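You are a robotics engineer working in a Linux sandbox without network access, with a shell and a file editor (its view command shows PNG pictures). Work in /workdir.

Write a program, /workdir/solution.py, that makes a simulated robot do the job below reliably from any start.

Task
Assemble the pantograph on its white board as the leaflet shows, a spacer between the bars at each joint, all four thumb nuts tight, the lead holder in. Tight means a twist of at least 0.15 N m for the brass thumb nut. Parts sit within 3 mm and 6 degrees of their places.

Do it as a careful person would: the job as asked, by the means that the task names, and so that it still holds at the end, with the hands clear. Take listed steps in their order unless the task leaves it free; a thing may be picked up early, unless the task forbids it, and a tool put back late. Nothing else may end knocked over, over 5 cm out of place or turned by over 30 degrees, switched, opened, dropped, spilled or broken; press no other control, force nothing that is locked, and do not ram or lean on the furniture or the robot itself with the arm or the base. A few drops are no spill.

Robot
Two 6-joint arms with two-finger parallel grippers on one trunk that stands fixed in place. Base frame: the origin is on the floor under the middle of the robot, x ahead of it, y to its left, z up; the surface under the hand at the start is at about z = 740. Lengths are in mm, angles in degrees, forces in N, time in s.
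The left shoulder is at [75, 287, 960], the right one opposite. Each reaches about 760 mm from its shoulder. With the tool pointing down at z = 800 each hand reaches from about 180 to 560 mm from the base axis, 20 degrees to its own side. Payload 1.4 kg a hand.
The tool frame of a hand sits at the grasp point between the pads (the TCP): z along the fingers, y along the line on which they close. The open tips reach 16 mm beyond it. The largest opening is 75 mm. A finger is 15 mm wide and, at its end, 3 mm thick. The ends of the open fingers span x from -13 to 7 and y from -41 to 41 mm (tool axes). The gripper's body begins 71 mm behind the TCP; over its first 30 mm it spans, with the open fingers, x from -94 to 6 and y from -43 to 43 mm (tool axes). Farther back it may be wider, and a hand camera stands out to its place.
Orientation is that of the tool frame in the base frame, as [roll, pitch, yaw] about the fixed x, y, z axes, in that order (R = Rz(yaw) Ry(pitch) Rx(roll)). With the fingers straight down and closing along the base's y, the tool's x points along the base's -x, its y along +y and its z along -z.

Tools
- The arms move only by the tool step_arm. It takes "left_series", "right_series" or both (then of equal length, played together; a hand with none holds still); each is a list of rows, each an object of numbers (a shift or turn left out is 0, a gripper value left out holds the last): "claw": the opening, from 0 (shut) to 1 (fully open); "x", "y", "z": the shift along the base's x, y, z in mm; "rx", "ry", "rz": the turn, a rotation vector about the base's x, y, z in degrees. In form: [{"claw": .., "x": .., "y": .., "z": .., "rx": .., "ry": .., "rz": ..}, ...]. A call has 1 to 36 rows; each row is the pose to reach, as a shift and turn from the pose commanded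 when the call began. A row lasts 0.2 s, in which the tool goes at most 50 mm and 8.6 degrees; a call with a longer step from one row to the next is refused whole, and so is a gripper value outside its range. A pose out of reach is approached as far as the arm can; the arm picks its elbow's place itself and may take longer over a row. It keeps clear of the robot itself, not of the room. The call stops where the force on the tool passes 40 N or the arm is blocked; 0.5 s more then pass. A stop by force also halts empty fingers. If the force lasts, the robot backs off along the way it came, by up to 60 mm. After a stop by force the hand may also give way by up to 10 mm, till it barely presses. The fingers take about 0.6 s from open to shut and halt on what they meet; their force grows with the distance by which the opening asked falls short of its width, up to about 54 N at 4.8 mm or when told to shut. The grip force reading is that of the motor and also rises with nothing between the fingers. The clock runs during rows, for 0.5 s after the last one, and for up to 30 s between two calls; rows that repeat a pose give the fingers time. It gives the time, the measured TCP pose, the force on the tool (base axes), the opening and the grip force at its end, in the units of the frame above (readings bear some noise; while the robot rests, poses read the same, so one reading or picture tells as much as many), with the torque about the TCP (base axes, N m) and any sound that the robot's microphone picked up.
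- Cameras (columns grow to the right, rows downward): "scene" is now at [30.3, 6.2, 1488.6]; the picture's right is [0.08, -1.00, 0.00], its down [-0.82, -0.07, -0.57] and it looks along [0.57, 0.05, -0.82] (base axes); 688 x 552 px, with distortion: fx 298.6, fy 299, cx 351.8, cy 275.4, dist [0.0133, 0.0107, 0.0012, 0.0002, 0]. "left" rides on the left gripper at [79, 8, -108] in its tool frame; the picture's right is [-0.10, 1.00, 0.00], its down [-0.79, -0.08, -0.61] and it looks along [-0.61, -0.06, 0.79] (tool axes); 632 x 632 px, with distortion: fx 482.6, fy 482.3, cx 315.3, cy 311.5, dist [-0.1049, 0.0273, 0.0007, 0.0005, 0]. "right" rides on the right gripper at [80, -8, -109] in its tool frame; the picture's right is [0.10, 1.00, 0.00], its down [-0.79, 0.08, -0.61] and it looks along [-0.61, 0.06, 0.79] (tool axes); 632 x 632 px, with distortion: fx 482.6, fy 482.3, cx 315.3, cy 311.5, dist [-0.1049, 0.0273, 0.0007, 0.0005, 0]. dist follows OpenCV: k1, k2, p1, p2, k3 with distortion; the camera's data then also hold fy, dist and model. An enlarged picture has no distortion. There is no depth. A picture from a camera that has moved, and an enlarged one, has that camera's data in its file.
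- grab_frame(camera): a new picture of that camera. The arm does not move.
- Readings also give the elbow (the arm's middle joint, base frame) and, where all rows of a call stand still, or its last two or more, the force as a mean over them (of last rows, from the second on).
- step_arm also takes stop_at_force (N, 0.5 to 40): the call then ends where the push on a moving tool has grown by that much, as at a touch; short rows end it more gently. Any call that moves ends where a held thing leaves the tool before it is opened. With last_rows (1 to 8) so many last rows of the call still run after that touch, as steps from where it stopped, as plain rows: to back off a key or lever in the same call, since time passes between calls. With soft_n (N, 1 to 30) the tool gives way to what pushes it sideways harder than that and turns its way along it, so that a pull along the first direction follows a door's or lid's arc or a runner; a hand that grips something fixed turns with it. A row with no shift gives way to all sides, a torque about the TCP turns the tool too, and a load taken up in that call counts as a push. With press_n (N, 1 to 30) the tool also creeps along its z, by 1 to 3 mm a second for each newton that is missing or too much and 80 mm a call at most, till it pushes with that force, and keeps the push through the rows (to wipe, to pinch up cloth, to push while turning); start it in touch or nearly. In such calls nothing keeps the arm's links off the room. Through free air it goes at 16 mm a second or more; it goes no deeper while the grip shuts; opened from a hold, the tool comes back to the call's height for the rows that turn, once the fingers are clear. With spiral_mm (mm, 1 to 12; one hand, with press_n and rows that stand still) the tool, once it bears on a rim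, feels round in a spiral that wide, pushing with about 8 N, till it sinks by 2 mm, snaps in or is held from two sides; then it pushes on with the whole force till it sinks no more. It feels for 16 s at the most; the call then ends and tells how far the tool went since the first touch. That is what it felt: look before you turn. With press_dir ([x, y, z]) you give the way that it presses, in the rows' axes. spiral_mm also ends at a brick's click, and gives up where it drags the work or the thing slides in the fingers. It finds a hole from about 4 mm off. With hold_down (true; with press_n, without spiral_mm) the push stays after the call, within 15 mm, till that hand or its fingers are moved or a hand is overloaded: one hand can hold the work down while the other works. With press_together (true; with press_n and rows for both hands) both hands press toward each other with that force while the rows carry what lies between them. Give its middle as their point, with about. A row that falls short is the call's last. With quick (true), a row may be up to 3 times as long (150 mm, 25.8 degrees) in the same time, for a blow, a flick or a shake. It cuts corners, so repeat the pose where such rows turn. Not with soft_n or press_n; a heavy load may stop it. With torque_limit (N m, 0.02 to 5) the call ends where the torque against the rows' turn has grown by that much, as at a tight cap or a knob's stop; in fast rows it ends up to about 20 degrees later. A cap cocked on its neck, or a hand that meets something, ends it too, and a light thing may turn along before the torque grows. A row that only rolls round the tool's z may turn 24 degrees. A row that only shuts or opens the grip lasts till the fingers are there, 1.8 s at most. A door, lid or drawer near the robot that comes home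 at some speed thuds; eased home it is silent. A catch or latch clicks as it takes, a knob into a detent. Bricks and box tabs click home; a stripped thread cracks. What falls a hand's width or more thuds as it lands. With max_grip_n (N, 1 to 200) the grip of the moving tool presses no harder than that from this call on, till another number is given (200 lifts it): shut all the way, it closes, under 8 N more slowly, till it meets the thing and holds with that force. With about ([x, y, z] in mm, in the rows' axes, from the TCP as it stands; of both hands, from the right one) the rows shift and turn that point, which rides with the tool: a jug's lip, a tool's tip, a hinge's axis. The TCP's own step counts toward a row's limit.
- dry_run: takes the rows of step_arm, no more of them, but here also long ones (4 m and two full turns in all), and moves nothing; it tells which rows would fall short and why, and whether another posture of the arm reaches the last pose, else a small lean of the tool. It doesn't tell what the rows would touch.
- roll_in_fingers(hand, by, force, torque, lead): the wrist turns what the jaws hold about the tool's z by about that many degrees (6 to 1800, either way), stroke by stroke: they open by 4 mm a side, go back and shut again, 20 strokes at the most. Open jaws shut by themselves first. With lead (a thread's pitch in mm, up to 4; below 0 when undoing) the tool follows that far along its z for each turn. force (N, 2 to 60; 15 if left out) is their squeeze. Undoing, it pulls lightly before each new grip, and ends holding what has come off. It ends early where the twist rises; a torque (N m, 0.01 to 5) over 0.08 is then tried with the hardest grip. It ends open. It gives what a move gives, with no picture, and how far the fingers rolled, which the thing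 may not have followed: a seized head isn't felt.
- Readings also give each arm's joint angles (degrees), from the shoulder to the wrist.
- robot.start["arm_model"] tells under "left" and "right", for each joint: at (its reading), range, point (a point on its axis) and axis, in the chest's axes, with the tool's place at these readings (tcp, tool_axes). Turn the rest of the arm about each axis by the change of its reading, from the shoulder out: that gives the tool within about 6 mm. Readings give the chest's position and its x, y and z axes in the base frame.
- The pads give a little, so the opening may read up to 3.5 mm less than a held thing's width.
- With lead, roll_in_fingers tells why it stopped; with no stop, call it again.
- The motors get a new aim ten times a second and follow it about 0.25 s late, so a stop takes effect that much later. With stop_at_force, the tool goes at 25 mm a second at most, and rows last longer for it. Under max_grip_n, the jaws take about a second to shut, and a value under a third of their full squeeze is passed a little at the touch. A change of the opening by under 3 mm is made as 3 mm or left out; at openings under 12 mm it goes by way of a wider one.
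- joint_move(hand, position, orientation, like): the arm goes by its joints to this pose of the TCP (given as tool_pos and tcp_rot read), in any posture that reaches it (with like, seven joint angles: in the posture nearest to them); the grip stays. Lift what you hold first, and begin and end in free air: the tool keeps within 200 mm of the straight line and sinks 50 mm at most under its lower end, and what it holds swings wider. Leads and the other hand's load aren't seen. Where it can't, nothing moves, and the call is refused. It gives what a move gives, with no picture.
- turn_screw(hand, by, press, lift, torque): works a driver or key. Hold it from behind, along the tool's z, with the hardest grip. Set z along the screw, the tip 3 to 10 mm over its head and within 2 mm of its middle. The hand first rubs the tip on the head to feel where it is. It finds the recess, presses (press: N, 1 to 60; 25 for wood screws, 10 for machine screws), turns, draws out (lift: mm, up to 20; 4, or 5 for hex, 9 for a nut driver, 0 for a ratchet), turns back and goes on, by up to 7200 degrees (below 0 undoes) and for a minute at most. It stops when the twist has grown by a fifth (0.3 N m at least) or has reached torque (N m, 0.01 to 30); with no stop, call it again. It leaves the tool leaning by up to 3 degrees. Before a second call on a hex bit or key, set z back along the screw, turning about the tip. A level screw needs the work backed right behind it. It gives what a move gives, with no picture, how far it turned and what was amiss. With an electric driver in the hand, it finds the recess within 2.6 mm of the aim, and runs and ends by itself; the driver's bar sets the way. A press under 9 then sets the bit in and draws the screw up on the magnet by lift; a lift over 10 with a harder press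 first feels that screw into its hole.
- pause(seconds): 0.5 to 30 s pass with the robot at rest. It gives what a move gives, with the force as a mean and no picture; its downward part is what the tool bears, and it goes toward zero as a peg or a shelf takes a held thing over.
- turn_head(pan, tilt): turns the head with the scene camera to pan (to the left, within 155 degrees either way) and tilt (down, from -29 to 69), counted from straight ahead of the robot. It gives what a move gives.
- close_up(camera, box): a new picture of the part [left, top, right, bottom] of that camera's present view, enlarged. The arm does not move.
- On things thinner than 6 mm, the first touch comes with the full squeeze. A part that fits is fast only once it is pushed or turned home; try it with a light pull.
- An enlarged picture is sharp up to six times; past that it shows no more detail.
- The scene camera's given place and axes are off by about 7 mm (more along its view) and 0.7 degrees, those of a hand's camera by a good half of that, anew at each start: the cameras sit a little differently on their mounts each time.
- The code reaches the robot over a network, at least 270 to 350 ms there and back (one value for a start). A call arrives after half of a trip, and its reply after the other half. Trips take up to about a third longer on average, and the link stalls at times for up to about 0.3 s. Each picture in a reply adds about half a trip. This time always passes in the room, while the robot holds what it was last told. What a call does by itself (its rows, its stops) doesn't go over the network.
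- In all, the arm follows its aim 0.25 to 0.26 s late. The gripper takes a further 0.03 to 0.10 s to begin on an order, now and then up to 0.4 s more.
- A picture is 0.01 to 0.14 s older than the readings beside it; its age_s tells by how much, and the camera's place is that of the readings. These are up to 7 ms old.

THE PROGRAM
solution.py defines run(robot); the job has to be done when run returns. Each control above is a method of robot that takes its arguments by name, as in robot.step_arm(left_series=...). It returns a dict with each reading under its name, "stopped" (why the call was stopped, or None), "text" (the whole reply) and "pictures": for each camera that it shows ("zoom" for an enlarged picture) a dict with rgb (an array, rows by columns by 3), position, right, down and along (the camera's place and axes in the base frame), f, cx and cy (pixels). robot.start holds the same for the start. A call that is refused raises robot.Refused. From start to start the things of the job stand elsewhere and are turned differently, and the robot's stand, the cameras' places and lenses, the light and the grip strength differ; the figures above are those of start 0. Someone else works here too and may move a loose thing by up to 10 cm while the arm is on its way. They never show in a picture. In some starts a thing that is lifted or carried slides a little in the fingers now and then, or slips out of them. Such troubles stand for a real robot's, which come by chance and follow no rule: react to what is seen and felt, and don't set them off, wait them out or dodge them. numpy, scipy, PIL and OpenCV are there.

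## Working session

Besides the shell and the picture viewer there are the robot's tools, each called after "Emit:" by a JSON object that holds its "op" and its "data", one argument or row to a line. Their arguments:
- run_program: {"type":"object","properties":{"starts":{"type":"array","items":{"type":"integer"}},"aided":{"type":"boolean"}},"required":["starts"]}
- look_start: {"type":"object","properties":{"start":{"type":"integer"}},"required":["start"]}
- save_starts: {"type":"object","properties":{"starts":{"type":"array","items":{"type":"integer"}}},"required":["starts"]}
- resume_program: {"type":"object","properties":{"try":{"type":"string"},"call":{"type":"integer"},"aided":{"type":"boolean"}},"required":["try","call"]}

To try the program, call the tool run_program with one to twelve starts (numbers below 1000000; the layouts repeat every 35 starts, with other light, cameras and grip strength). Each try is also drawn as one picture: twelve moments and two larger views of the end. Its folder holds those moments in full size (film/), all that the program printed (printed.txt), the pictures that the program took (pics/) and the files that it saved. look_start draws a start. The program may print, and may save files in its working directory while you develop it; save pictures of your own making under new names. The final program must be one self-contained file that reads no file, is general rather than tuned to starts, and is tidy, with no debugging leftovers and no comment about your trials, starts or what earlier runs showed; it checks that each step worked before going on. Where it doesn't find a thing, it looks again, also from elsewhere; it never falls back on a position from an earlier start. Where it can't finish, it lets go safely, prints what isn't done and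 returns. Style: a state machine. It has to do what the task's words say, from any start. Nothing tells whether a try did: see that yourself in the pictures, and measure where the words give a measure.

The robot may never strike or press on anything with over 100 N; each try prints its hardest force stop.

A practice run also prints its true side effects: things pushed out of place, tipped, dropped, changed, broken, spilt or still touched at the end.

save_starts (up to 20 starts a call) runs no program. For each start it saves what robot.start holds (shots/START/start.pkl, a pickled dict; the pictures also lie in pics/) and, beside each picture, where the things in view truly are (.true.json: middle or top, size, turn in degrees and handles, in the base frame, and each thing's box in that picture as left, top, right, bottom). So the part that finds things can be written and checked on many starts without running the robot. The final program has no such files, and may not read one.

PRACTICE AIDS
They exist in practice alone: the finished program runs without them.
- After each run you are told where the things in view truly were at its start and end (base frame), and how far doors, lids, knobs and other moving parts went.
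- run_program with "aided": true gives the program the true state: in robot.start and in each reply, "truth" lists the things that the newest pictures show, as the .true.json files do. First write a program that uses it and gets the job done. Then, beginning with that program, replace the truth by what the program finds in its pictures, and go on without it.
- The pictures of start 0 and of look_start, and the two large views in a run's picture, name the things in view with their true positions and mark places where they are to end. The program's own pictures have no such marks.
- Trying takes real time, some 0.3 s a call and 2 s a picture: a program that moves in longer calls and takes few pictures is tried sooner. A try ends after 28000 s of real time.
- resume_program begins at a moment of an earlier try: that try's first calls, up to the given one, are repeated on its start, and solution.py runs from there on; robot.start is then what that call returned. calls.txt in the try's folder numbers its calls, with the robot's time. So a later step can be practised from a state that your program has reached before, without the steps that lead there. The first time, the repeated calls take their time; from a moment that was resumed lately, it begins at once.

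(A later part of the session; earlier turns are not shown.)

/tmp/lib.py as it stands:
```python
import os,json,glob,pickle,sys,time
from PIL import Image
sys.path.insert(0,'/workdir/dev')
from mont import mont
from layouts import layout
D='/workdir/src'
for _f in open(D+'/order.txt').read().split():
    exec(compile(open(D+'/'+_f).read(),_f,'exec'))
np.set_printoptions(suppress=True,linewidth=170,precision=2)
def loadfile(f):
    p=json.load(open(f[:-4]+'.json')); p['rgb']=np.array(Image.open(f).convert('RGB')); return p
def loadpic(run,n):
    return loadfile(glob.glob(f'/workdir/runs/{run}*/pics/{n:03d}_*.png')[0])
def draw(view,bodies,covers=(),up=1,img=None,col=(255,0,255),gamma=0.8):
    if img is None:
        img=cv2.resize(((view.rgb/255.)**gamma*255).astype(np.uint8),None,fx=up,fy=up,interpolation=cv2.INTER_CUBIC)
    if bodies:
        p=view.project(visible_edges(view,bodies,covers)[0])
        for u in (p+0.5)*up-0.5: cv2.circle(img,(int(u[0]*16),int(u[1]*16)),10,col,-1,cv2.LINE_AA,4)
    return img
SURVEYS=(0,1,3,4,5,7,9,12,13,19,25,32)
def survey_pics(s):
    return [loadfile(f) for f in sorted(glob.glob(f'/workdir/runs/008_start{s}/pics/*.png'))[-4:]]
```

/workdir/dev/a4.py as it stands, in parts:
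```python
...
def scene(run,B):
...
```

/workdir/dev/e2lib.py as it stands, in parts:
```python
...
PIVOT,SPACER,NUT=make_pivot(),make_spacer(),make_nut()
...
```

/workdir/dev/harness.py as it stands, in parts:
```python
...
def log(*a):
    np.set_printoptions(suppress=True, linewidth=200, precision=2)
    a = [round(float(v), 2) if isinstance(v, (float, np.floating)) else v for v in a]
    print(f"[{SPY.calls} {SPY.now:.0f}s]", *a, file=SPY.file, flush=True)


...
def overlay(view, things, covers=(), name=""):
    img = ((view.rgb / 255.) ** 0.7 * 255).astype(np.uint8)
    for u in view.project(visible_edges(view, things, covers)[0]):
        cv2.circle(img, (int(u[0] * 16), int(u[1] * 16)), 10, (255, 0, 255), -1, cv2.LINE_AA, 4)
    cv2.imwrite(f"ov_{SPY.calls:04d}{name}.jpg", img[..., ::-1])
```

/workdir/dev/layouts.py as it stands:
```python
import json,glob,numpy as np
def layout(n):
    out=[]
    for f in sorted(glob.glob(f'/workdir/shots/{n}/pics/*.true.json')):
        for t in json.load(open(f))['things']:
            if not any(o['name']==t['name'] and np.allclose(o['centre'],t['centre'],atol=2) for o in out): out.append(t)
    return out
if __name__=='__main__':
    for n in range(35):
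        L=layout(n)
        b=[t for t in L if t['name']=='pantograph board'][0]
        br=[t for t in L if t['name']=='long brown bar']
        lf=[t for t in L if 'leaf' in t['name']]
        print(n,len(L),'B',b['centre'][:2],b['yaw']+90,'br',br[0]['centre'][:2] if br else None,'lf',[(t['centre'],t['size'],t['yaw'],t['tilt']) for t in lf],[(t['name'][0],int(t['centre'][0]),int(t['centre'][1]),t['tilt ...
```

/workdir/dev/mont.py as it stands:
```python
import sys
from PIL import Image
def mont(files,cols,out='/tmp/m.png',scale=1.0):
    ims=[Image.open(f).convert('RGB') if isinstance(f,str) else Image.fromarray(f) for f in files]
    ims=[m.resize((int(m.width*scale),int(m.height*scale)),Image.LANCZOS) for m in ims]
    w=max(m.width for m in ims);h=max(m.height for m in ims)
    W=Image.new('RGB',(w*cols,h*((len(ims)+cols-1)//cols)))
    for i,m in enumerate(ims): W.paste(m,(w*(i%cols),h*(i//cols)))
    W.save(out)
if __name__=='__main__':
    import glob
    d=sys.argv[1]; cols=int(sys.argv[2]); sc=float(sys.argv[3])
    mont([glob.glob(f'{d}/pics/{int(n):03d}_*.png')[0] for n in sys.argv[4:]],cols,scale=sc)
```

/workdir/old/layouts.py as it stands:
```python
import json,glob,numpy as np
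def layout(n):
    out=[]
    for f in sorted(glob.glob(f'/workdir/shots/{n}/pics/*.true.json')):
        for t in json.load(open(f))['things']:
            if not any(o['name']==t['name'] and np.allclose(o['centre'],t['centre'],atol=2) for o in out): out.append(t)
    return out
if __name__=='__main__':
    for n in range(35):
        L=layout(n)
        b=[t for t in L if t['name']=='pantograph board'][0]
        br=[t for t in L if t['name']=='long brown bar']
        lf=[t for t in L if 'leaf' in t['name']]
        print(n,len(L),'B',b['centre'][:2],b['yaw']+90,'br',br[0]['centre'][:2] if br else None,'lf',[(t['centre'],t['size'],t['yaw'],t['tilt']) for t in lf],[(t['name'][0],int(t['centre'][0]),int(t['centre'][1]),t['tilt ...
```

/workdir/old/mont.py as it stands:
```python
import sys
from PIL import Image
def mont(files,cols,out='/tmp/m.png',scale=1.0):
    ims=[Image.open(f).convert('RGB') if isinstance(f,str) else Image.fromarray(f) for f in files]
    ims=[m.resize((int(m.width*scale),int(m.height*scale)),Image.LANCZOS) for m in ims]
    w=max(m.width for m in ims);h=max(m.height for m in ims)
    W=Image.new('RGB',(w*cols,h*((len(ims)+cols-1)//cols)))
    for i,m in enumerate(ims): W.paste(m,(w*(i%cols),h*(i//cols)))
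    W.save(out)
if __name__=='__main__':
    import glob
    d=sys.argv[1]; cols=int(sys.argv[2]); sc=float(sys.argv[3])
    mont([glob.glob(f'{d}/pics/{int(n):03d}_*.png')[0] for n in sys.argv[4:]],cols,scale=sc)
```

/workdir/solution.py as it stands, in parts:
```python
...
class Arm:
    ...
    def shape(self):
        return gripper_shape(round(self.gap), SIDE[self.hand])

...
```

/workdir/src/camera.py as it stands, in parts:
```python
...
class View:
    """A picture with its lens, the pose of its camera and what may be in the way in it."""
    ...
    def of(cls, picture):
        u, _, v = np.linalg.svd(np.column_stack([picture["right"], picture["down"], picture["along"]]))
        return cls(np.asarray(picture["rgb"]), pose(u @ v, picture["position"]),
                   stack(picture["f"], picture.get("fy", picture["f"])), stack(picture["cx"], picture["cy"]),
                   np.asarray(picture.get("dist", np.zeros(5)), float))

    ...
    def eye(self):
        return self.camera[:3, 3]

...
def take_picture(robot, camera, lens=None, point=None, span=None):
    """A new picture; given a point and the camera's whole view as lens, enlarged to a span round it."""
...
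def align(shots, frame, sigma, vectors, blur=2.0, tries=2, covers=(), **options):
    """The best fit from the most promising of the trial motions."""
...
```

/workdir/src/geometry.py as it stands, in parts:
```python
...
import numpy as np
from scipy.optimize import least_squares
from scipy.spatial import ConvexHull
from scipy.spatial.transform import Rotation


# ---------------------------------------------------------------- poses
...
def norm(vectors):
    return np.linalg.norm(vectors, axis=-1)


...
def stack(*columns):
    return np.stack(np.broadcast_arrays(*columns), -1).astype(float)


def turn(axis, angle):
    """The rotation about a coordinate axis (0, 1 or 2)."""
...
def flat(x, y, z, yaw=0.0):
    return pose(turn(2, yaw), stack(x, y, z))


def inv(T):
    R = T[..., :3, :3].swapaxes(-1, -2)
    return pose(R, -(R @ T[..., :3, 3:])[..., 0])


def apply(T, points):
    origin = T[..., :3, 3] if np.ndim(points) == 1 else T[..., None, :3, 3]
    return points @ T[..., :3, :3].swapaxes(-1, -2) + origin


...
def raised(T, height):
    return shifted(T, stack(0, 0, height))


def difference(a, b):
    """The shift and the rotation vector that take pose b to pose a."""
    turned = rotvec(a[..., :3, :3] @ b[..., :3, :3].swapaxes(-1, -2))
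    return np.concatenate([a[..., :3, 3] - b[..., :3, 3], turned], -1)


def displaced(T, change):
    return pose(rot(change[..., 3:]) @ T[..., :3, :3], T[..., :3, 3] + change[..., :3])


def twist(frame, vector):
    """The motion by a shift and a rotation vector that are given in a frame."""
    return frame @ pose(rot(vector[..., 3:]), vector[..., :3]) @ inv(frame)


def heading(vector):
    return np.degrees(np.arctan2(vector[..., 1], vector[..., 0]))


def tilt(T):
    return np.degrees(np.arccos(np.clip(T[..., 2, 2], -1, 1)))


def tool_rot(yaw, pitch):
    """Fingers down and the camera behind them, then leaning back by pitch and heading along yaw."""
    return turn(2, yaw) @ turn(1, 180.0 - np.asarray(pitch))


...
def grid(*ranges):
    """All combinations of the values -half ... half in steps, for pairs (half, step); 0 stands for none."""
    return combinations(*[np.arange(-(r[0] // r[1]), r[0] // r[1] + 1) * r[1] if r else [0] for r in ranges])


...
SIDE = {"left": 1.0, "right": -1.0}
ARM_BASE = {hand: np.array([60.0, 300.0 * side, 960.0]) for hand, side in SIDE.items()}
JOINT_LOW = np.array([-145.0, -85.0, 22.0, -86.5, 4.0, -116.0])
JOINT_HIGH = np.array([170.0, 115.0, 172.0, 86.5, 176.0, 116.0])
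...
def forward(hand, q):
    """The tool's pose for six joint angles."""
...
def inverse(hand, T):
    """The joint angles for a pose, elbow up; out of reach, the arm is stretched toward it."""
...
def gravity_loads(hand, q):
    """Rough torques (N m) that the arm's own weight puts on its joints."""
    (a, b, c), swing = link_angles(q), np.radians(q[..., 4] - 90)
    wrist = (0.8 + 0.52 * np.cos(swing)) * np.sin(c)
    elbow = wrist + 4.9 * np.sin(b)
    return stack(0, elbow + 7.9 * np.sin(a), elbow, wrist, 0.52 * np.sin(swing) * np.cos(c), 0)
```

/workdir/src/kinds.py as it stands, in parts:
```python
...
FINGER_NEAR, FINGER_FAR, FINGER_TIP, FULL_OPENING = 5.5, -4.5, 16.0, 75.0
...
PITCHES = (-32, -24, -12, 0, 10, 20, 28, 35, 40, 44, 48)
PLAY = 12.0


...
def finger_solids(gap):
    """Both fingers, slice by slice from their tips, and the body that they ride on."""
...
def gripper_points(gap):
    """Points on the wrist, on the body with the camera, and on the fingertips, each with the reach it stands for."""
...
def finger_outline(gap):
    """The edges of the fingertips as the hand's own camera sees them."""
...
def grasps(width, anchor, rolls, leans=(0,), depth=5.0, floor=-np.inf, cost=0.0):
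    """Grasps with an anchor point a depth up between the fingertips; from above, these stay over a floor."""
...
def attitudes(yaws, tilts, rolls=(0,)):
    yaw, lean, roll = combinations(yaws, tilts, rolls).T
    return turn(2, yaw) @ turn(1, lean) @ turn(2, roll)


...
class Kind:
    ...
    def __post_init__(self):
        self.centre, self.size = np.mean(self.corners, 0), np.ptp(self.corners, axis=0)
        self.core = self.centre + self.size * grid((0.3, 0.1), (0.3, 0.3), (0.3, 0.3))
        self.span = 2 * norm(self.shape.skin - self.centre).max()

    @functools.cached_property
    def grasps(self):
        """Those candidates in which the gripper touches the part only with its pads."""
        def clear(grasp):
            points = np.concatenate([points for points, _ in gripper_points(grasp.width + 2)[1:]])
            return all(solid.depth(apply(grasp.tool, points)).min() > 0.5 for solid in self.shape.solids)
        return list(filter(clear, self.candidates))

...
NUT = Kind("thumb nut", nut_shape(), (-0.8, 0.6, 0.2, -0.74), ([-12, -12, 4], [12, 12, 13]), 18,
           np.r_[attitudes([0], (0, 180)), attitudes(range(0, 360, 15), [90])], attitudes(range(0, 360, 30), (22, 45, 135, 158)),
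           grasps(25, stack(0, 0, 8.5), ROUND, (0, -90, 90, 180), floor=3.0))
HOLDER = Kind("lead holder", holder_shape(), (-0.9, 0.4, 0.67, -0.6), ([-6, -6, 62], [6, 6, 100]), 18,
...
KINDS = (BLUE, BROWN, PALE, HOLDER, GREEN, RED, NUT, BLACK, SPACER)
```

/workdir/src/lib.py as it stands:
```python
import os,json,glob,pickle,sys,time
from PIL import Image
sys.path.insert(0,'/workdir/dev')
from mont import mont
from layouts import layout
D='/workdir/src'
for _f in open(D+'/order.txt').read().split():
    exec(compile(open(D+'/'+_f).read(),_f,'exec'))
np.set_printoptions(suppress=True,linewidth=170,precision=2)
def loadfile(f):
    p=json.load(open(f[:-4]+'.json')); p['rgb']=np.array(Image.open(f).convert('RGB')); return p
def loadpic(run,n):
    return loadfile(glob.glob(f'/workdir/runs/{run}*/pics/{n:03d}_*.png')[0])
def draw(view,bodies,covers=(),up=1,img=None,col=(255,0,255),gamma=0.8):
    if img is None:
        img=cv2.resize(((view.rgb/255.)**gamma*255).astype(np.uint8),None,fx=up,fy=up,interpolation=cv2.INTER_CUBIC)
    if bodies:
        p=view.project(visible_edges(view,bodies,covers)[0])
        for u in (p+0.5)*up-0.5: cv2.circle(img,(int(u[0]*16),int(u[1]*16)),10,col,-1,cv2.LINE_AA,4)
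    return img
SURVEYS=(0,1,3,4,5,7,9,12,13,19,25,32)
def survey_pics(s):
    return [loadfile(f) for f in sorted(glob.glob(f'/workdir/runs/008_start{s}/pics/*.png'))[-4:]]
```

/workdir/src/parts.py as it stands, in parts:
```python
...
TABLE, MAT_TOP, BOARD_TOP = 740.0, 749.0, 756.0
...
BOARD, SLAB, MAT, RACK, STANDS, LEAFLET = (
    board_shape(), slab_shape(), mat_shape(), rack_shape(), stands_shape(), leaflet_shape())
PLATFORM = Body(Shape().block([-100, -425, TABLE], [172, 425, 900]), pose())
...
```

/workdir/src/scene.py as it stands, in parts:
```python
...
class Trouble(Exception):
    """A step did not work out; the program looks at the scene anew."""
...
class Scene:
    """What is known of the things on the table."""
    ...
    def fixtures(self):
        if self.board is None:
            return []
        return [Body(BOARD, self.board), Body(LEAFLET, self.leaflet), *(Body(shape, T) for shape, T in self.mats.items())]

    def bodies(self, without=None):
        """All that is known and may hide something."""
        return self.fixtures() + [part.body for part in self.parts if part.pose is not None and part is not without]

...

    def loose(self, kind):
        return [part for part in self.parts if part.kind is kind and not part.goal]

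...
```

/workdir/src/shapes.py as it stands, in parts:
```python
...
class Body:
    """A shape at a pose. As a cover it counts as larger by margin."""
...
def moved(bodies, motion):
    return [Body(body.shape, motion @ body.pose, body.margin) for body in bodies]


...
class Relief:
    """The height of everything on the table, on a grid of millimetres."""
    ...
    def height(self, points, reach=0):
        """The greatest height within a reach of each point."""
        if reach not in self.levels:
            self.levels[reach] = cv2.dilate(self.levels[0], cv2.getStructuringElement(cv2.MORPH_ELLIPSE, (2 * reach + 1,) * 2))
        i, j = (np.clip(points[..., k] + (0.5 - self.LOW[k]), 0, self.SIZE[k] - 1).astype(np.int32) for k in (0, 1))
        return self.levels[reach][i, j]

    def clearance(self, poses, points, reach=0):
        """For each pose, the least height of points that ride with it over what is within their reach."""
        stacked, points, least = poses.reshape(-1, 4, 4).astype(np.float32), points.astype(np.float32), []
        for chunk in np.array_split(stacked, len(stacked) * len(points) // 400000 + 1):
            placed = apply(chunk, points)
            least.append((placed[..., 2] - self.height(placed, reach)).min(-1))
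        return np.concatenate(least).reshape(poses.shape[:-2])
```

```bash
cd /workdir/src; cat > arm.py <<'EOF'
# ---------------------------------------------------------------- the arms

# How an arm differs from its readings: its base's pose, its joints' zeros, their sag under load, its tool's pose.
ERROR_MEAN = np.r_[0, 0, 0, 0, -1.4, 0, np.zeros(6), 0, 0.04, 0.1, 0.2, 0.2, 0, np.zeros(6)]
ERROR_SIGMA = np.r_[9, 9, 5, 0.7, 0.7, 1, 1, 1.5, 1.5, 3, 3, 4, 1e-3, 0.04, 0.1, 0.3, 0.4, 1e-3, 1, 1, 1, 0.4, 0.4, 0.4]


class Dropped(Trouble):
    """The part is no longer between the fingers."""


class Arm:
    """One arm. All poses given to it and by it are true ones; it learns how they differ from its readings."""

    def __init__(self, robot, hand):
        self.robot, self.hand, self.side = robot, hand, SIDE[hand]
        self.note(robot.start)
        self.aim, self.lens = self.read, View.of(robot.start["pictures"][hand])
        self.told_mount = self.mount = inv(self.read) @ self.lens.camera
        self.error, self.samples, self.parked = ERROR_MEAN, [], False
        self.load = None

    # Its model.

    def ends(self, error):
        return twist(pose(p=ARM_BASE[self.hand]), error[:6]), twist(pose(), error[18:])

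    def actual(self, q, error):
        base, tool = self.ends(error)
        return base @ forward(self.hand, q + error[6:12] + error[12:18] * gravity_loads(self.hand, q)) @ tool

    def joints(self, T):
        base, tool = self.ends(self.error)
        q = bent = inverse(self.hand, inv(base) @ T @ inv(tool)) - self.error[6:12]
        for _ in range(2):
            q = bent - self.error[12:18] * gravity_loads(self.hand, q)
        return q

    def margin(self, T):
        """How many degrees its joints have to spare at a pose; below 0 it is out of reach."""
        q = self.joints(T)
        return np.minimum(q - JOINT_LOW, JOINT_HIGH - q).min(-1)

    def bearing(self, point):
        return heading(point - ARM_BASE[self.hand])

    @property
    def pose(self):
        return self.actual(inverse(self.hand, self.read), self.error)

    @property
    def target(self):
        return self.actual(inverse(self.hand, self.aim), self.error)

    @property
    def carried(self):
        return Body(self.load.shape, self.pose @ self.load.pose)

    def learn(self, measured, spread):
        """Adds a measurement of its present pose to the calibration and solves that anew."""
        self.samples.append((inverse(self.hand, self.read), measured, 1 / np.hypot([0.8, 0.8, 0.45, 0.14, 0.14, 0.14], spread)))
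        q, true, weight = map(np.array, zip(*self.samples))
        prior = np.diag(ERROR_SIGMA ** -2.0)
        for _ in range(3):
            here = self.actual(q, self.error)
            miss = difference(true, here)
            trust = weight / np.sqrt(1 + norm(miss * weight)[:, None] ** 2 / 30) if len(q) > 4 else weight
            J = np.column_stack([(difference(self.actual(q, self.error + nudge), here) * trust).ravel() / 0.01
                                 for nudge in 0.01 * np.eye(len(prior))])
            self.error = self.error + np.linalg.solve(J.T @ J + prior, J.T @ (miss * trust).ravel() - prior @ (self.error - ERROR_MEAN))

    # Its motions.

    def note(self, reply):
        roll, pitch, yaw = reply[self.hand + "_tcp_rot"]
        self.read = pose(turn(2, yaw) @ turn(1, pitch) @ turn(0, roll), reply[self.hand + "_tool_pos"])
        self.gap = reply[self.hand + "_finger_gap"]

    def play(self, poses, gap=None, **options):
        """Runs poses as rows. Returns whether a torque limit ended them; any other stop is a trouble."""
        pending = list(forward(self.hand, np.clip(self.joints(np.array(poses)), JOINT_LOW, JOINT_HIGH)))
        longest = np.array([45.0, 8.3]) * (3 if options.get("quick") else 1)
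        claw = {} if gap is None else {"claw": min(gap / FULL_OPENING, 1.0)}
        self.parked = False
        while pending:
            rows, last = [], self.aim
            while pending and len(rows) < 36:
                change = difference(pending[0], last)
                count = math.ceil(max(norm(change.reshape(2, 3)) / longest))
                last = displaced(last, change / count) if count > 1 else pending.pop(0)
                rows.append(dict(zip(("x", "y", "z", "rx", "ry", "rz"), difference(last, self.aim).tolist()), **claw))
            reply = self.robot.step_arm(**{self.hand + "_series": rows}, **options)
            self.note(reply)
            stopped = reply["stopped"]
            self.aim = self.read if stopped or "out of reach" in reply["text"] else last
            if stopped and "torque" in stopped:
                return True
            if stopped and "left the tool" in stopped:
                raise Dropped("the part slipped out of the fingers")
            if stopped:
                raise Trouble(f"the {self.hand} arm was stopped: {stopped}")
        return False

    def follow(self, path, speed, gap=None):
        """Goes along a path at up to that many millimetres a second, easing in and out."""
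        steps = difference(path[1:], path[:-1])
        marks = np.r_[0, np.cumsum(np.maximum(norm(steps[:, :3]) / (0.2 * speed), norm(steps[:, 3:]) / 7.0) + 1e-6)]
        count = math.ceil(marks[-1]) + (2 if marks[-1] > 2 else 0)
        pace = np.minimum(np.minimum(np.arange(1, count + 1), np.arange(count, 0, -1)), 3)
        places = np.interp(marks[-1] * np.cumsum(pace) / pace.sum(), marks, np.arange(len(marks)))
        index = np.minimum(places.astype(int), len(steps) - 1)
        self.play([*displaced(path[index], steps[index] * (places - index)[:, None]), path[-1]], gap)

    def move(self, T, speed=70.0, gap=None):
        self.follow(np.array([self.target, T]), speed, gap)

    def lift(self, height, speed=70.0):
        self.move(raised(self.target, height), speed)

    def grip(self, gap):
        self.play([self.target], gap)

    def settle(self, T, tolerance, points=np.zeros((1, 3))):
        """Goes to a pose and corrects its aim till points on the tool lie within a tolerance of their places."""
        self.move(T)
        for _ in range(6):
            miss = apply(self.pose, points) - apply(T, points)
            if norm(miss[:, :2]).max() < tolerance and abs(miss[:, 2].mean()) < 1.5:
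                break
            log("   settle", difference(self.pose, T))  # DEV
            self.play([displaced(self.target, -0.7 * np.clip(difference(self.pose, T), -4, 4))] * 2)
        log("   settled", difference(self.pose, T), "lag", difference(self.read, self.aim))  # DEV

    def travel(self, T, relief, gap=None, margin=14.0):
        """Goes by its joints to a pose, or so far above it that the gripper and its load clear the relief."""
        start, end = self.joints(self.target), np.clip(self.joints(T), JOINT_LOW, JOINT_HIGH)
        path = self.actual(np.linspace(start, end, 50), self.error)
        points = [points for points, _ in gripper_points(round(max(self.gap, gap or 0)))]
        points += [apply(self.load.pose, self.load.shape.skin)] if self.load else []
        heights = path[:, 2, 3] + margin - relief.clearance(path, np.concatenate(points), 20)
        heights = np.maximum(heights, np.linspace(path[0, 2, 3], path[-1, 2, 3], 50))
        path[:, 2, 3] = np.minimum(np.maximum.accumulate(heights), np.maximum.accumulate(heights[::-1])[::-1])
        self.follow(np.r_[self.target[None], path], 150.0, gap)

    def park(self, relief):
        """Goes out to its own side, clear of the other arm and of the head's view."""
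        if not self.parked:
            self.travel(pose(tool_rot(62 * self.side, 10), [180, 525 * self.side, 975]), relief)
            self.parked = True

    # Its camera.

    def look(self, point=None, span=None):
        """A picture from the hand's camera, enlarged to a span round a point if one is given."""
        self.lens.camera = self.pose @ self.mount
        view = take_picture(self.robot, self.hand, self.lens, point, span)
        self.read = view.camera @ inv(self.told_mount)
        view.camera, view.covers = self.pose @ self.mount, [Body(finger_solids(round(self.gap)), self.pose, 1.0)]
        return view

    def find_mount(self):
        """Measures where the camera sits from its view of the fingertips at two openings."""
        shots = []
        for gap in (FULL_OPENING, 20.0):
            self.play([self.target] * 4, gap)
            view = self.look(apply(self.pose, [5, 0, 3]), gap + 50)
            view.camera, view.covers = self.told_mount, ()
            shots.append((view, [Body(finger_outline(self.gap), pose())]))
        fit = align(shots, pose(self.told_mount[:3, :3], [FINGER_NEAR, 0, 10]), [5, 5, 5, 0.4, 0.4, 0.4],
                    grid((9, 0.5), (9, 0.5), (9, 2.25), 0, 0, 0), 2.5)
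        log(self.hand, "mount", fit.vector, fit.support, fit.count)  # DEV
        for k, (view, bodies) in enumerate(shots):  # DEV
            overlay(view, moved(bodies, fit.motion), name=f"mount{k}")  # DEV
        if fit.support < 0.5:
            raise Trouble(f"the {self.hand} fingertips are not to be seen")
        self.mount = inv(fit.motion) @ self.told_mount
EOF
cat > planner.py <<'EOF'
# ---------------------------------------------------------------- planning

def effort(arm, tools, widths, relief, lift=40.0, sink=0.0):
    """How awkward each tool pose is for an arm that opens and shuts on a width there; infinite where it can't.

    The arm has to reach the pose and a lift above it; the fingertips may lie a sink too deep.
    """
    lean, roll = 180 - tilt(tools), np.abs(tools[..., 2, 1])
    cost, widths = 0.7 * (lean / 45) ** 2 + (roll / 0.3) ** 2, np.broadcast_to(widths, lean.shape)
    able = (lean < 58) & (roll < 0.62) & (norm(tools[..., :3, 3] - ARM_BASE[arm.hand]) < 750)
    for height in (0.0, lift):
        margin = arm.margin(raised(tools[able], height))
        cost[able] += (0.5 if height else 3.0) * np.exp(-margin.clip(0) / 7)
        able[able] = margin > (0 if height else 3)
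    for width in np.unique(widths[able]):
        wrist, body, tips = gripper_points(width + PLAY)
        both = np.r_[tips[0], gripper_points(width)[2][0]]
        for (points, reach), least in ((wrist, 5.0), (body, 2.5), ((both, 1), -sink)):
            chosen = able & (widths == width)
            room = relief.clearance(tools[chosen], points, reach) - least
            cost[chosen] += 1.5 * np.exp(-room.clip(0) / 3) * (least > 0)
            able[chosen] = room > 0
        chosen = able & (widths == width)
        cost[chosen] += 1.5 * (relief.clearance(tools[chosen], both, 4) < -sink)
    return np.where(able, cost, np.inf)


def resting_places(scene, part, count):
    """Up to that many poses in which a part lies level and safe, spread evenly over the free surfaces."""
    kind, mats = part.kind, np.array([T[:2, 3] for T in scene.mats.values()])
    low = np.array([scene.front + 25, mats[:, 1].min() - 120, 0, 0])
    high = np.array([scene.leaflet[0, 3] - 30, mats[:, 1].max() + 120, 360, len(kind.rests)])
    x, y, yaw, rest = (low + (high - low) * Halton(4, scramble=False).random(12 * count)).T
    R = turn(2, yaw) @ kind.rests[rest.astype(int)]
    poses, skin = pose(R, stack(x, y, 0) - R @ kind.centre), kind.shape.skin[::3]
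    ground, others = scene.ground(), Relief([other.body for other in scene.known(part)], 0.0)
    poses = raised(poses, -ground.clearance(poses, skin, 5))
    points, base = apply(poses, skin), apply(poses, kind.centre + grid(*((half, half / 3) for half in np.minimum(kind.reach, 30) + 4)))
    level = points[..., 2].min(1)
    safe = (ground.height(base).min(1) > level - 0.2) & (level < BOARD_TOP + 0.1) & (points[..., 0].min(1) > scene.front + 12)
    return poses[safe & (others.clearance(poses, skin, 10) > 0)][:count]


class Route:
    """The cheapest way to take a part to its goal, if need be by laying it down to change the grasp or the arm."""

    RELAY, GOOD = 4.0, 10.0

    def __init__(self, scene, arms, part, goal):
        self.scene, self.arms, self.part, self.goal = scene, arms, part, goal
        self.relief, self.grasps = scene.relief(part), part.kind.grasps
        self.places, self.onward, self.searches = np.zeros((0, 4, 4)), np.zeros(0), [250, 1000, 3000]
        self.holding = 1.5 * self.efforts(self.seats()).min(0)

    def seats(self):
        """The poses in which the part may be let go at its goal."""
        turns = self.part.kind.turns
        return self.scene.board @ self.goal.seat @ flat(0, 0, self.goal.drop, np.arange(turns) * 360 / turns)

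    def efforts(self, poses):
        """The effort by pose of the part, arm and grasp."""
        tools, widths = np.array([grasp.tool for grasp in self.grasps]), [grasp.width for grasp in self.grasps]
        chunks = np.array_split(poses, len(poses) // 100 + 1)
        table = [np.stack([effort(arm, chunk[:, None] @ tools, widths, self.relief) for arm in self.arms], 1) for chunk in chunks]
        return np.concatenate(table) + [grasp.cost / 2 for grasp in self.grasps]

    def widen(self):
        """Takes more resting places into account."""
        self.places = resting_places(self.scene, self.part, self.searches.pop(0))
        table = self.efforts(self.places)
        for _ in range(3):
            self.onward = self.RELAY + (table + self.holding).min((1, 2))
            self.holding = np.minimum(self.holding, (table + self.onward[:, None, None]).min(0, initial=np.inf))

    def pick(self, search=True):
        """The cost of the way from where the part lies, and the arm and the grasp to begin it with."""
        here = self.efforts(self.part.pose[None])[0]
        while search and self.searches and np.isfinite(here).any() and (here + self.holding).min() > self.GOOD:
            self.widen()
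        a, g = np.unravel_index((here + self.holding).argmin(), here.shape)
        return here[a, g] + self.holding[a, g], self.arms[a], self.grasps[g]

    def place(self, arm, width):
        """The pose to take the part to as the arm holds it, and whether that is its goal."""
        while True:
            seats, tool = self.seats(), inv(arm.load.pose)
            costs = np.r_[1.5 * effort(arm, seats @ tool, width, self.relief, sink=1.5),
                          effort(arm, self.places @ tool, width, self.relief, sink=3.0) + self.onward]
            if np.isfinite(costs).any():
                return np.r_[seats, self.places][costs.argmin()], costs.argmin() < len(seats)
            if not self.searches:
                raise Trouble("there is no place for the part as it is held")
            self.widen()


def plan_strokes(scene, arms, nut, busy):
    """The arm and the tool poses, clockwise round a nut, that give the longest strokes."""
    seated, relief, best = scene.board @ nut.goal.seat, scene.relief(nut), (0, None, None)
    for arm, grasp in itertools.product(arms, grasps(NUT_WIDTH, NUT.centre, [0], floor=3.0)):
        tools = flat(*seated[:3, 3], arm.bearing(seated[:3, 3]) + np.arange(120, -121, -4.0)) @ grasp.tool
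        costs = effort(arm, tools, grasp.width, relief, lift=8.0)
        for able, run in itertools.groupby(range(len(tools)), lambda k: np.isfinite(costs[k])):
            run = list(run)
            merit = able and min(len(run), 50) * (1.3 if arm is busy else 1.0) / (4 + costs[run].mean())
            if len(run) > 4 and merit > best[0]:
                best = merit, arm, inv(seated) @ tools[run]
    if best[1] is None:
        raise Trouble("neither arm can turn the nut")
    return best[1:]
EOF
python3 - <<'EOF'
import re
p='/workdir/src/geometry.py'; s=open(p).read()
s=s.replace("from scipy.optimize import least_squares\n","").replace("from scipy.spatial.transform import Rotation\n","from scipy.spatial.transform import Rotation\nfrom scipy.stats.qmc import Halton\n")
open(p,'w').write(s)
p='/workdir/src/shapes.py'; s=open(p).read()
s=s.replace("""            self.levels[reach] = cv2.dilate(self.levels[0], cv2.getStructuringElement(cv2.MORPH_ELLIPSE, (2 * reach + 1,) * 2))
""","""            outline = cv2.getStructuringElement(cv2.MORPH_ELLIPSE if reach < 16 else cv2.MORPH_RECT, (2 * reach + 1,) * 2)
            self.levels[reach] = cv2.dilate(self.levels[0], outline)
""")
open(p,'w').write(s)
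p='/workdir/src/kinds.py'; s=open(p).read()
s=s.replace("""        self.span = 2 * norm(self.shape.skin - self.centre).max()
""","""        self.reach = np.abs(self.shape.skin - self.centre).max(0)
        self.span = 2 * norm(self.shape.skin - self.centre).max()
        leans = np.unique(np.round(tilt(self.level)))
        self.rests = attitudes([0], leans, range(0, 360, 90 if self.turns > 2 else 360))
""")
s=s.replace("PLAY = 12.0\n","PLAY, NUT_WIDTH = 12.0, 25.0\n").replace("grasps(25, stack(0, 0, 8.5)","grasps(NUT_WIDTH, stack(0, 0, 8.5)")
open(p,'w').write(s)
p='/workdir/src/scene.py'; s=open(p).read()
old=s[s.index("    def bodies(self, without=None):"):s.index("    def loose(self, kind):")]
new='''    def known(self, without=None):
        return [part for part in self.parts if part.pose is not None and part is not without]

    def bodies(self, without=None):
        """All that is known and may hide something."""
        return self.fixtures() + [part.body for part in self.known(without)]

    def assembly(self):
        return [Body(BOARD, self.board)] + [part.body for part in self.parts if part.goal]

    def ground(self, things=(), level=TABLE):
        plates = [Body(SLAB, self.board), *(Body(MAT, T) for T in self.mats.values())] if self.mats else []
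        return Relief([PLATFORM, *plates, *self.fixtures(), *things], level)

    def relief(self, without=None):
        return self.ground([part.body for part in self.known(without)])

    def skyline(self):
        """The relief to travel over: nowhere lower than a part that may stand there unknown."""
        return self.ground([part.body for part in self.known()], MAT_TOP + 42 if self.mats else 900.0)

'''
s=s.replace(old,new)
open(p,'w').write(s)
EOF
echo "geometry.py shapes.py camera.py parts.py kinds.py scene.py arm.py planner.py" > order.txt
python3 - <<'EOF'
import sys; sys.path.insert(0,'/workdir/src')
from lib import *
import scipy; print(scipy.__version__)
st=pickle.load(open('/workdir/shots/0/start.pkl','rb'))
for h in SIDE:
    q=np.delete(st['arm_model'][h]['at'],2); print(st['arm_model'][h]['range'])
    r,p,y=st[h+'_tcp_rot']; T=pose(turn(2,y)@turn(1,p)@turn(0,r),st[h+'_tool_pos'])
    print(difference(forward(h,q),T), inverse(h,T)-q)
for k in KINDS: 
    t=time.time(); print(k.name,len(k.candidates),len(k.grasps),len(k.shape.skin),len(k.rests),k.reach,round(time.time()-t,1))
print([len(p) for p,_ in gripper_points(30)])
EOF
grep -h "step_arm" /workdir/runs/020_start31/raw.txt | tail -2; grep -rh "TEXT" /workdir/runs/0*/log.txt | cut -d' ' -f3- | sed 's/[0-9]\+/N/g' | sort | uniq -c | cut -c1-330
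```

```text
1.16.1
[[-148.0, 173.0], [-88.0, 118.0], [0.0, 0.0], [2.0, 175.0], [-88.0, 88.0], [2.0, 178.0], [-118.0, 118.0]]
[ 0.03  0.13 -0.12  0.03  0.02  0.05] [ 0.02 -0.01 -0.02 -0.01 -0.01 -0.03]
[[-148.0, 173.0], [-88.0, 118.0], [0.0, 0.0], [2.0, 175.0], [-88.0, 88.0], [2.0, 178.0], [-118.0, 118.0]]
[-0.03 -0.02 -0.03  0.   -0.03 -0.  ] [-0.    0.04 -0.05  0.04 -0.   -0.  ]
long blue bar 396 396 986 1 [121.7  11.    5. ] 0.1
long brown bar 396 396 986 1 [121.7  11.    5. ] 0.0
short pale bar 396 396 570 1 [67.4 11.   5. ] 0.0
lead holder 792 792 345 4 [ 6.  6. 81.] 0.4
green pencil socket 330 330 265 8 [10. 10. 27.] 0.2
red tracer pivot 726 656 200 8 [10. 10. 38.] 0.2
thumb nut 792 792 160 12 [12.3 12.3  8.5] 0.3
black pivot 726 656 200 8 [10. 10. 38.] 0.2
spacer 396 396 43 4 [10. 10.  3.] 0.1
[212, 1182, 328]
237 454.6 step_arm {'right_series': 1} [332.8, 97.6, 811.8] [177.7, 44.6, -164.5] [0.9, -0.8, 0.3] [0.03, 0.0, 0.33] 23.5 31.6
238 455.9 step_arm {'right_series': 1} [333.2, 97.7, 811.5] [177.5, 44.6, -165.7] [-0.1, 0.2, 0.6] [-0.03, -0.01, 0.03] 33.5 0.1
      2 TEXT step_arm ["right hand out of reach, approached as far as the arm can: row N (row N: the arm can't take that pose from this posture; short by N.N mm and N.N degrees)"]
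     13 TEXT step_arm ['right hand out of reach, approached as far as the arm can: row N (row N: joint N at its end (N is at the shoulder); short by N.N mm and N.N degrees)']
      2 TEXT step_arm ['stopped in row N (right hand): the held thing left the tool; the commanded pose is now the measured one']
      2 TEXT step_arm ['stopped in row N (right hand): the torque grew by the amount asked; the commanded pose is now the measured one']
```

```bash
cd /workdir/src; cat > t_plan.py <<'EOF'
import sys; sys.path.insert(0,'/workdir/src')
import lib
from lib import *
lib.log=lambda *a:None
class R: start=pickle.load(open('/workdir/shots/0/start.pkl','rb'))
NAMES={'long brown bar':BROWN,'short pale bar':PALE,'long blue bar':BLUE,'black pivot':BLACK,'white spacer':SPACER,'red tracer pivot':RED,'green pencil socket':GREEN,'orange lead holder':HOLDER,'brass thumb nut':NUT}
def scene_of(n,flip=0,seed=0):
    sc=Scene(None); rng=np.random.default_rng(seed+n)
    if n in SURVEYS and not seed:
        sc.board,m,sc.leaflet,sc.front,ps=pickle.load(open(f'/tmp/scene{n}.pkl','rb'))
        sc.mats={RACK:m[0],STANDS:m[1]}
        for p,T in zip(sc.parts,ps): p.pose=T
        return sc
    L=layout(n); g=lambda nm:[t for t in L if t['name']==nm]
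    b=g('pantograph board')[0]; br=g('long brown bar')[0]['centre']
    sc.board=flat(*b['centre'][:2],BOARD_TOP,b['yaw']+90)
    sc.mats={RACK:flat(br[0],br[1]+30,MAT_TOP),STANDS:flat(br[0],br[1]-590,MAT_TOP)}
    sc.leaflet=flat(br[0]+200,br[1]-285,TABLE); sc.front=br[0]-197
    for nm,k in NAMES.items():
        ps=sc.loose(k)
        if k is NUT:
            for p,y in zip(ps,(90,35,-20,-75)): p.pose=sc.mats[STANDS]@flat(-105,y,0)
            continue
        if k is SPACER:
            for p,y in zip(ps,(90,35,-20,-75)): p.pose=sc.mats[STANDS]@flat(-25,y,8)
            continue
        for p,t in zip(ps,g(nm)):
            s=k.shape.skin; c=(s.min(0)+s.max(0))/2
            Rm=turn(2,t['yaw']+(180*flip if k is BLUE else 0)) if t['tilt']<3 else turn(2,rng.uniform(0,360))@turn(1,90)
            p.pose=pose(Rm,np.array(t['centre'])-Rm@c)
            if t['tilt']>3: p.pose=raised(p.pose,-sc.ground().clearance(p.pose[None],s)[0])
    return sc
def plan(n,flip=0,seed=0,verb=False):
    sc=scene_of(n,flip,seed); arms=[Arm(R,h) for h in SIDE]; out=[]; t0=time.time(); hops=0
    for goal in GOALS:
        routes=[Route(sc,arms,p,goal) for p in sc.loose(goal.kind) if p.pose is not None]
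        routes.sort(key=lambda r:r.pick(False)[0])
        for r in routes:
            c,arm,gr=r.pick()
            if np.isfinite(c): break
        s=goal.kind.name.split()[1 if goal.kind in (BLUE,BROWN,PALE,NUT,HOLDER) else 0][:3]+':'
        if not np.isfinite(c):
            s+='FAIL('+('pick' if not np.isfinite(r.efforts(r.part.pose[None])).any() else 'goal' if not np.isfinite(r.holding).any() else 'route')+')'
        else:
          s+=f'{c:.0f}'
          for _ in range(6):
            c,arm,gr=r.pick()
            arm.load=Body(goal.kind.shape,inv(gr.tool))
            T,done=r.place(arm,gr.width); hops+=1
            s+=arm.hand[0].upper()+f'{180-tilt(r.part.pose@gr.tool):.0f}>{180-tilt(T@gr.tool):.0f}'
            if verb: print(goal.name,arm.hand,r.part.centre,tilt(r.part.pose),'->',apply(T,goal.kind.centre),tilt(T),heading(T[:3,0]),'grasp',gr.tool[:3,3],gr.width,'margins',arm.margin(r.part.pose@gr.tool),arm.margin(T@gr.tool))
            r.part.pose=T
            if done: break
          else: s+='LOOP'
        r.part.pose=sc.board@goal.seat; r.part.goal=goal
        if goal.kind is NUT:
            try:
                a,tools=plan_strokes(sc,arms,r.part,arm); s+=f'/{a.hand[0]}{4*len(tools)-4}'
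            except Trouble: s+='/NOTURN'
        out.append(s)
    print(n,f't{time.time()-t0:.0f} hops{hops}',*out,flush=True)
if __name__=='__main__':
    for n in sys.argv[2:]: plan(int(n),verb=sys.argv[1]=='v',flip=int(sys.argv[1]=='f'))
EOF
python3 - <<'EOF'
import sys; sys.path.insert(0,'/workdir/src')
from lib import *
for n in SURVEYS:
    b,m,lf,fr,ps=pickle.load(open(f'/tmp/scene{n}.pkl','rb'))
    print(n,(m[1]-m[0])[:2,3],heading(ps[12][:3,0]),[round(heading(ps[k][:3,0])) for k in (5,6,11)], (inv(m[1])@ps[13])[:3,3])
EOF
timeout 500 python3 t_plan.py q 31 0 9
```

```text
0 [  -6.76 -619.58] -0.6535469652094203 [179, 179, 179] [-104.9   -19.93    0.09]
1 [   4.29 -613.6 ] 0.049288393986187146 [0, -180, 0] [-105.    -74.93    0.1 ]
3 [  -2.96 -619.73] -0.28078635278215663 [0, 180, 0] [-104.99   35.01    0.09]
4 [   6.28 -619.88] 0.5034161474898378 [1, -179, -179] [-95.99  40.99   0.09]
5 [   3.74 -619.6 ] 0.3171172406320399 [0, 0, 0] [-104.98  -75.01    0.04]
7 [   5.83 -619.36] 0.5192624791986977 [1, -179, 1] [-102.01  -91.95    0.11]
9 [   4.99 -619.6 ] 0.41150784248778016 [0, -180, -179] [-104.85  -75.07    0.01]
12 [   4.76 -619.68] 0.4366493895611295 [0, 1, 1] [-104.93  -75.05    0.13]
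13 [  -2.47 -619.69] -0.2044755764429861 [180, 180, 180] [-90.99  34.99   0.08]
19 [  -3.17 -619.85] -0.36855808887168584 [0, 0, 0] [-104.91  -19.91    0.08]
25 [   8.32 -619.55] 0.7228352286974302 [1, 1, -179] [-108.92   47.      0.06]
32 [   5.02 -619.96] 0.37039769031609465 [0, -180, -180] [-105.     89.98    0.06]
31 t18 hops18 gre:0R10>10 red:0R10>10 bla:1L28>28 bla:1L28>28 bla:0R10>10 bro:0L0>0 pal:0L0>0 spa:1L20>20 spa:1L28>28 spa:1R10>10 spa:1R10>10 pal:0L0>0 blu:1L0>0 nut:0L20>20/l224 nut:0L20>20/l232 nut:0R10>10/r224 nut:0R10>10/r224 hol:0R10>10
0 t40 hops22 gre:1R36>35 red:1R35>35 bla:13R40>40L10>10L42>48 bla:7R48>48L20>20 bla:1R35>35 bro:0L20>20 pal:0L20>20 spa:2L44>44 spa:3L48>48 spa:2R35>35 spa:1R28>28 pal:0L10>10 blu:6L20>20R20>20 nut:2L44>44/l72 nut:1L35>35/l144 nut:1R35>35/r112 nut:1R28>28/l224 hol:1R40>40
9 t44 hops21 gre:0R21>20 red:0R10>10 bla:2R44>44 bla:8R28>28L48>42 bla:11R54>23R48>42 bro:0L20>20 pal:0L20>20 spa:2R44>44 spa:1R35>35 spa:1R20>20 spa:1R10>10 pal:1L20>20 blu:6L10>10R28>28 nut:2R44>44/r64 nut:1R35>35/l144 nut:1R20>20/r144 nut:0R10>10/r224 hol:1R35>35
```

```bash
cd /workdir/src; (timeout 575 python3 t_plan.py q 1 2 3 4 5 6 7 8 10 11 12 13 14 15 16 17 > /tmp/p1.txt 2>&1 &) ; timeout 575 python3 t_plan.py q 18 19 20 21 22 23 24 25 26 27 28 29 30 32 33 34 > /tmp/p2.txt 2>&1; sleep 3; cat /tmp/p1.txt /tmp/p2.txt | sed 's/ gre:[0-2][LR][0-9]*>[0-9]* / /; s/ red:[0-2][LR][0-9]*>[0-9]* / /; s/ \(spa\|pal\|bla\|bro\|hol\):[01][LR][0-9]*>[0-9]*\b//g'
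```

```text
1 t15 hops19 bla:7L40>32L10>10 blu:1L1>0 nut:0L20>20/l184 nut:0L20>20/l232 nut:0R20>20/r200 nut:0R10>10/r224
2 t10 hops19 spa:2L28>28 blu:5L10>10L10>10 nut:0L20>20/l152 nut:0L20>20/l224 nut:1R28>28/l224 nut:1R28>28/l232
3 t11 hops19 bla:2L41>32 spa:2R35>35 blu:6L10>10L10>10 nut:1L20>20/l144 nut:0L20>20/l224 nut:1L28>28/l224 nut:1R28>28/l232
4 t43 hops22 bla:12R38>20L10>10L42>48 bla:6R44>44L20>20 spa:2L40>40 spa:3L48>48 spa:2R40>40 blu:6L10>10L12>12 nut:2L40>40/l88 nut:1L35>35/l160 nut:1R40>40/l128 nut:1R28>28/l224
5 t19 hops19 bla:2L42>32 bla:7L46>32L20>20 blu:1L1>0 nut:1L28>28/l144 nut:1L28>28/l224 nut:0R20>20/r200 nut:0R10>10/r224
6 t16 hops19 bla:2R44>44 bla:7R35>55R20>20 spa:2L35>35 blu:1L0>0 nut:1L20>20/l144 nut:1L20>20/l224 nut:0R20>20/r184 nut:0R10>10/r224
7 t65 hops20 bla:11R28>28L44>46L0>0 blu:2L10>10 nut:0L0>0/l224 nut:0L0>0/l232 nut:0L10>10/l232 nut:0R20>20/l240
8 t16 hops19 bla:2R40>40 bla:6R44>46R20>20 spa:2L35>35 blu:2L0>0 nut:0L20>20/l152 nut:1L20>20/l232 nut:0R20>20/r184 nut:0R20>20/r224
10 t19 hops19 bla:9R12>12R44>46 blu:1L0>0 nut:1R28>28/r144 nut:0R20>20/r180 nut:0R0>0/r224 nut:0R0>0/r232
11 t51 hops20 red:FAIL(pick) bla:2L48>48 bla:5R35>35L20>20 bla:11L28>28L42>48 spa:2L44>44 spa:3L48>48 spa:2R40>40 blu:6L10>10R28>28 nut:2L44>44/l72 nut:1L35>35/l144 nut:1R40>40/r96 nut:1R28>28/l224
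12 t61 hops21 bla:7R27>0L48>42 bla:10R0>0L44>46L0>0 blu:1L1>0 nut:0L10>10/l224 nut:0L10>10/l232 nut:0L20>20/l232 nut:0R20>20/r176
13 t15 hops19 bla:8R10>10L48>42 bla:FAIL(pick) spa:2L40>40 spa:2L40>40 spa:2R40>40 spa:2R35>35 blu:7L20>20L28>28 nut:1L40>40/l96 nut:1L28>28/l168 nut:1L35>35/l136 nut:1R35>35/l224
18 t18 hops19 bla:2R48>48 bla:5R48>42 spa:2L40>40 spa:2R40>40 blu:5L10>10R20>20 nut:1L35>35/l104 nut:1L35>35/l224 nut:1R28>28/r144 nut:0R20>20/r192
19 t15 hops18 bla:2R24>48 blu:1L1>0 nut:1L20>20/l152 nut:1R28>28/l232 nut:0R10>10/r224 nut:0R0>0/r224
20 t60 hops19 bla:7L48>42L10>10 spa:2L35>35 blu:1L0>0 nut:1L20>20/l152 nut:1R28>28/l224 nut:0R10>10/r224 nut:0R10>10/r224
21 t54 hops20 bla:14R22>22L44>46L10>10 spa:2L35>35 blu:1L0>0 nut:0L20>20/l168 nut:1L20>20/l232 nut:0R20>20/r200 nut:0R10>10/r224
22 t11 hops19 spa:2R35>35 blu:5L10>10L0>0 nut:0L20>20/l176 nut:0L0>0/l232 nut:0L20>20/l224 nut:1L28>28/l232
23 t9 hops19 bla:2R40>40 bla:2R44>44 spa:2R40>40 spa:2R35>35 blu:7L10>10R40>40 nut:2R44>44/r80 nut:1R35>35/l160 nut:0R20>20/r160 nut:0R10>10/r224
24 t14 hops20 bla:3R48>48 bla:7L48>42L10>10 spa:2L28>28 blu:6L10>10L10>10 nut:0L20>20/l152 nut:0L20>20/l224 nut:1L28>28/l224 nut:1R28>28/l232
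25 t47 hops20 red:10R10>10L48>42L0>0 bla:2R44>44 bla:2R44>44 bla:FAIL(pick) spa:2R44>44 spa:2R35>35 blu:6L10>10L24>24 nut:1L40>40/l96 nut:1R40>40/l192 nut:1R20>20/r144 nut:0R20>20/r192
26 t18 hops18 spa:2R35>35 blu:1L0>0 nut:0L20>20/l168 nut:1L20>20/l232 nut:0R20>20/r200 nut:0R10>10/r224
27 t16 hops16 bla:2R44>44 bla:FAIL(pick) bla:FAIL(pick) spa:2R35>35 blu:1L10>10 nut:1L20>20/l144 nut:1L28>28/l224 nut:1R20>20/l224 nut:0R20>20/r200
28 t24 hops19 bla:9R12>12R40>50 blu:0L0>0 nut:0R20>20/r160 nut:0R10>10/r224 nut:0R0>0/r232 nut:0R0>0/r232
29 t14 hops19 bla:2L40>40 spa:2L28>28 blu:5L10>10L10>10 nut:1L28>28/l144 nut:0L20>20/l224 nut:1L28>28/l224 nut:1R28>28/l232
30 t14 hops19 bla:2L40>40 bla:2L44>44 spa:2L35>35 spa:2L40>40 blu:5L10>10R20>20 nut:1L35>35/l112 nut:1L28>28/l224 nut:1R28>28/r128 nut:1R28>28/l224
32 t18 hops19 bla:8R30>0R45>46 blu:1L12>12 nut:0R20>20/r160 nut:0R10>10/r224 nut:0R0>0/r232 nut:0R0>0/r232
33 t18 hops20 bla:7L20>20L48>42 spa:2L28>28 spa:2R35>35 blu:6L10>10L10>10 nut:1L28>28/l136 nut:0L20>20/l224 nut:1L28>28/l224 nut:1R28>28/l232
Traceback (most recent call last):
  File "/workdir/src/t_plan.py", line 63, in <module>
    for n in sys.argv[2:]: plan(int(n),verb=sys.argv[1]=='v',flip=int(sys.argv[1]=='f'))
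                           ~~~~^^^^^^^^^^^^^^^^^^^^^^^^^^^^^^^^^^^^^^^^^^^^^^^^^^^^^^^^^
  File "/workdir/src/t_plan.py", line 42, in plan
    if not np.isfinite(c):
                       ^
UnboundLocalError: cannot access local variable 'c' where it is not associated with a value
```

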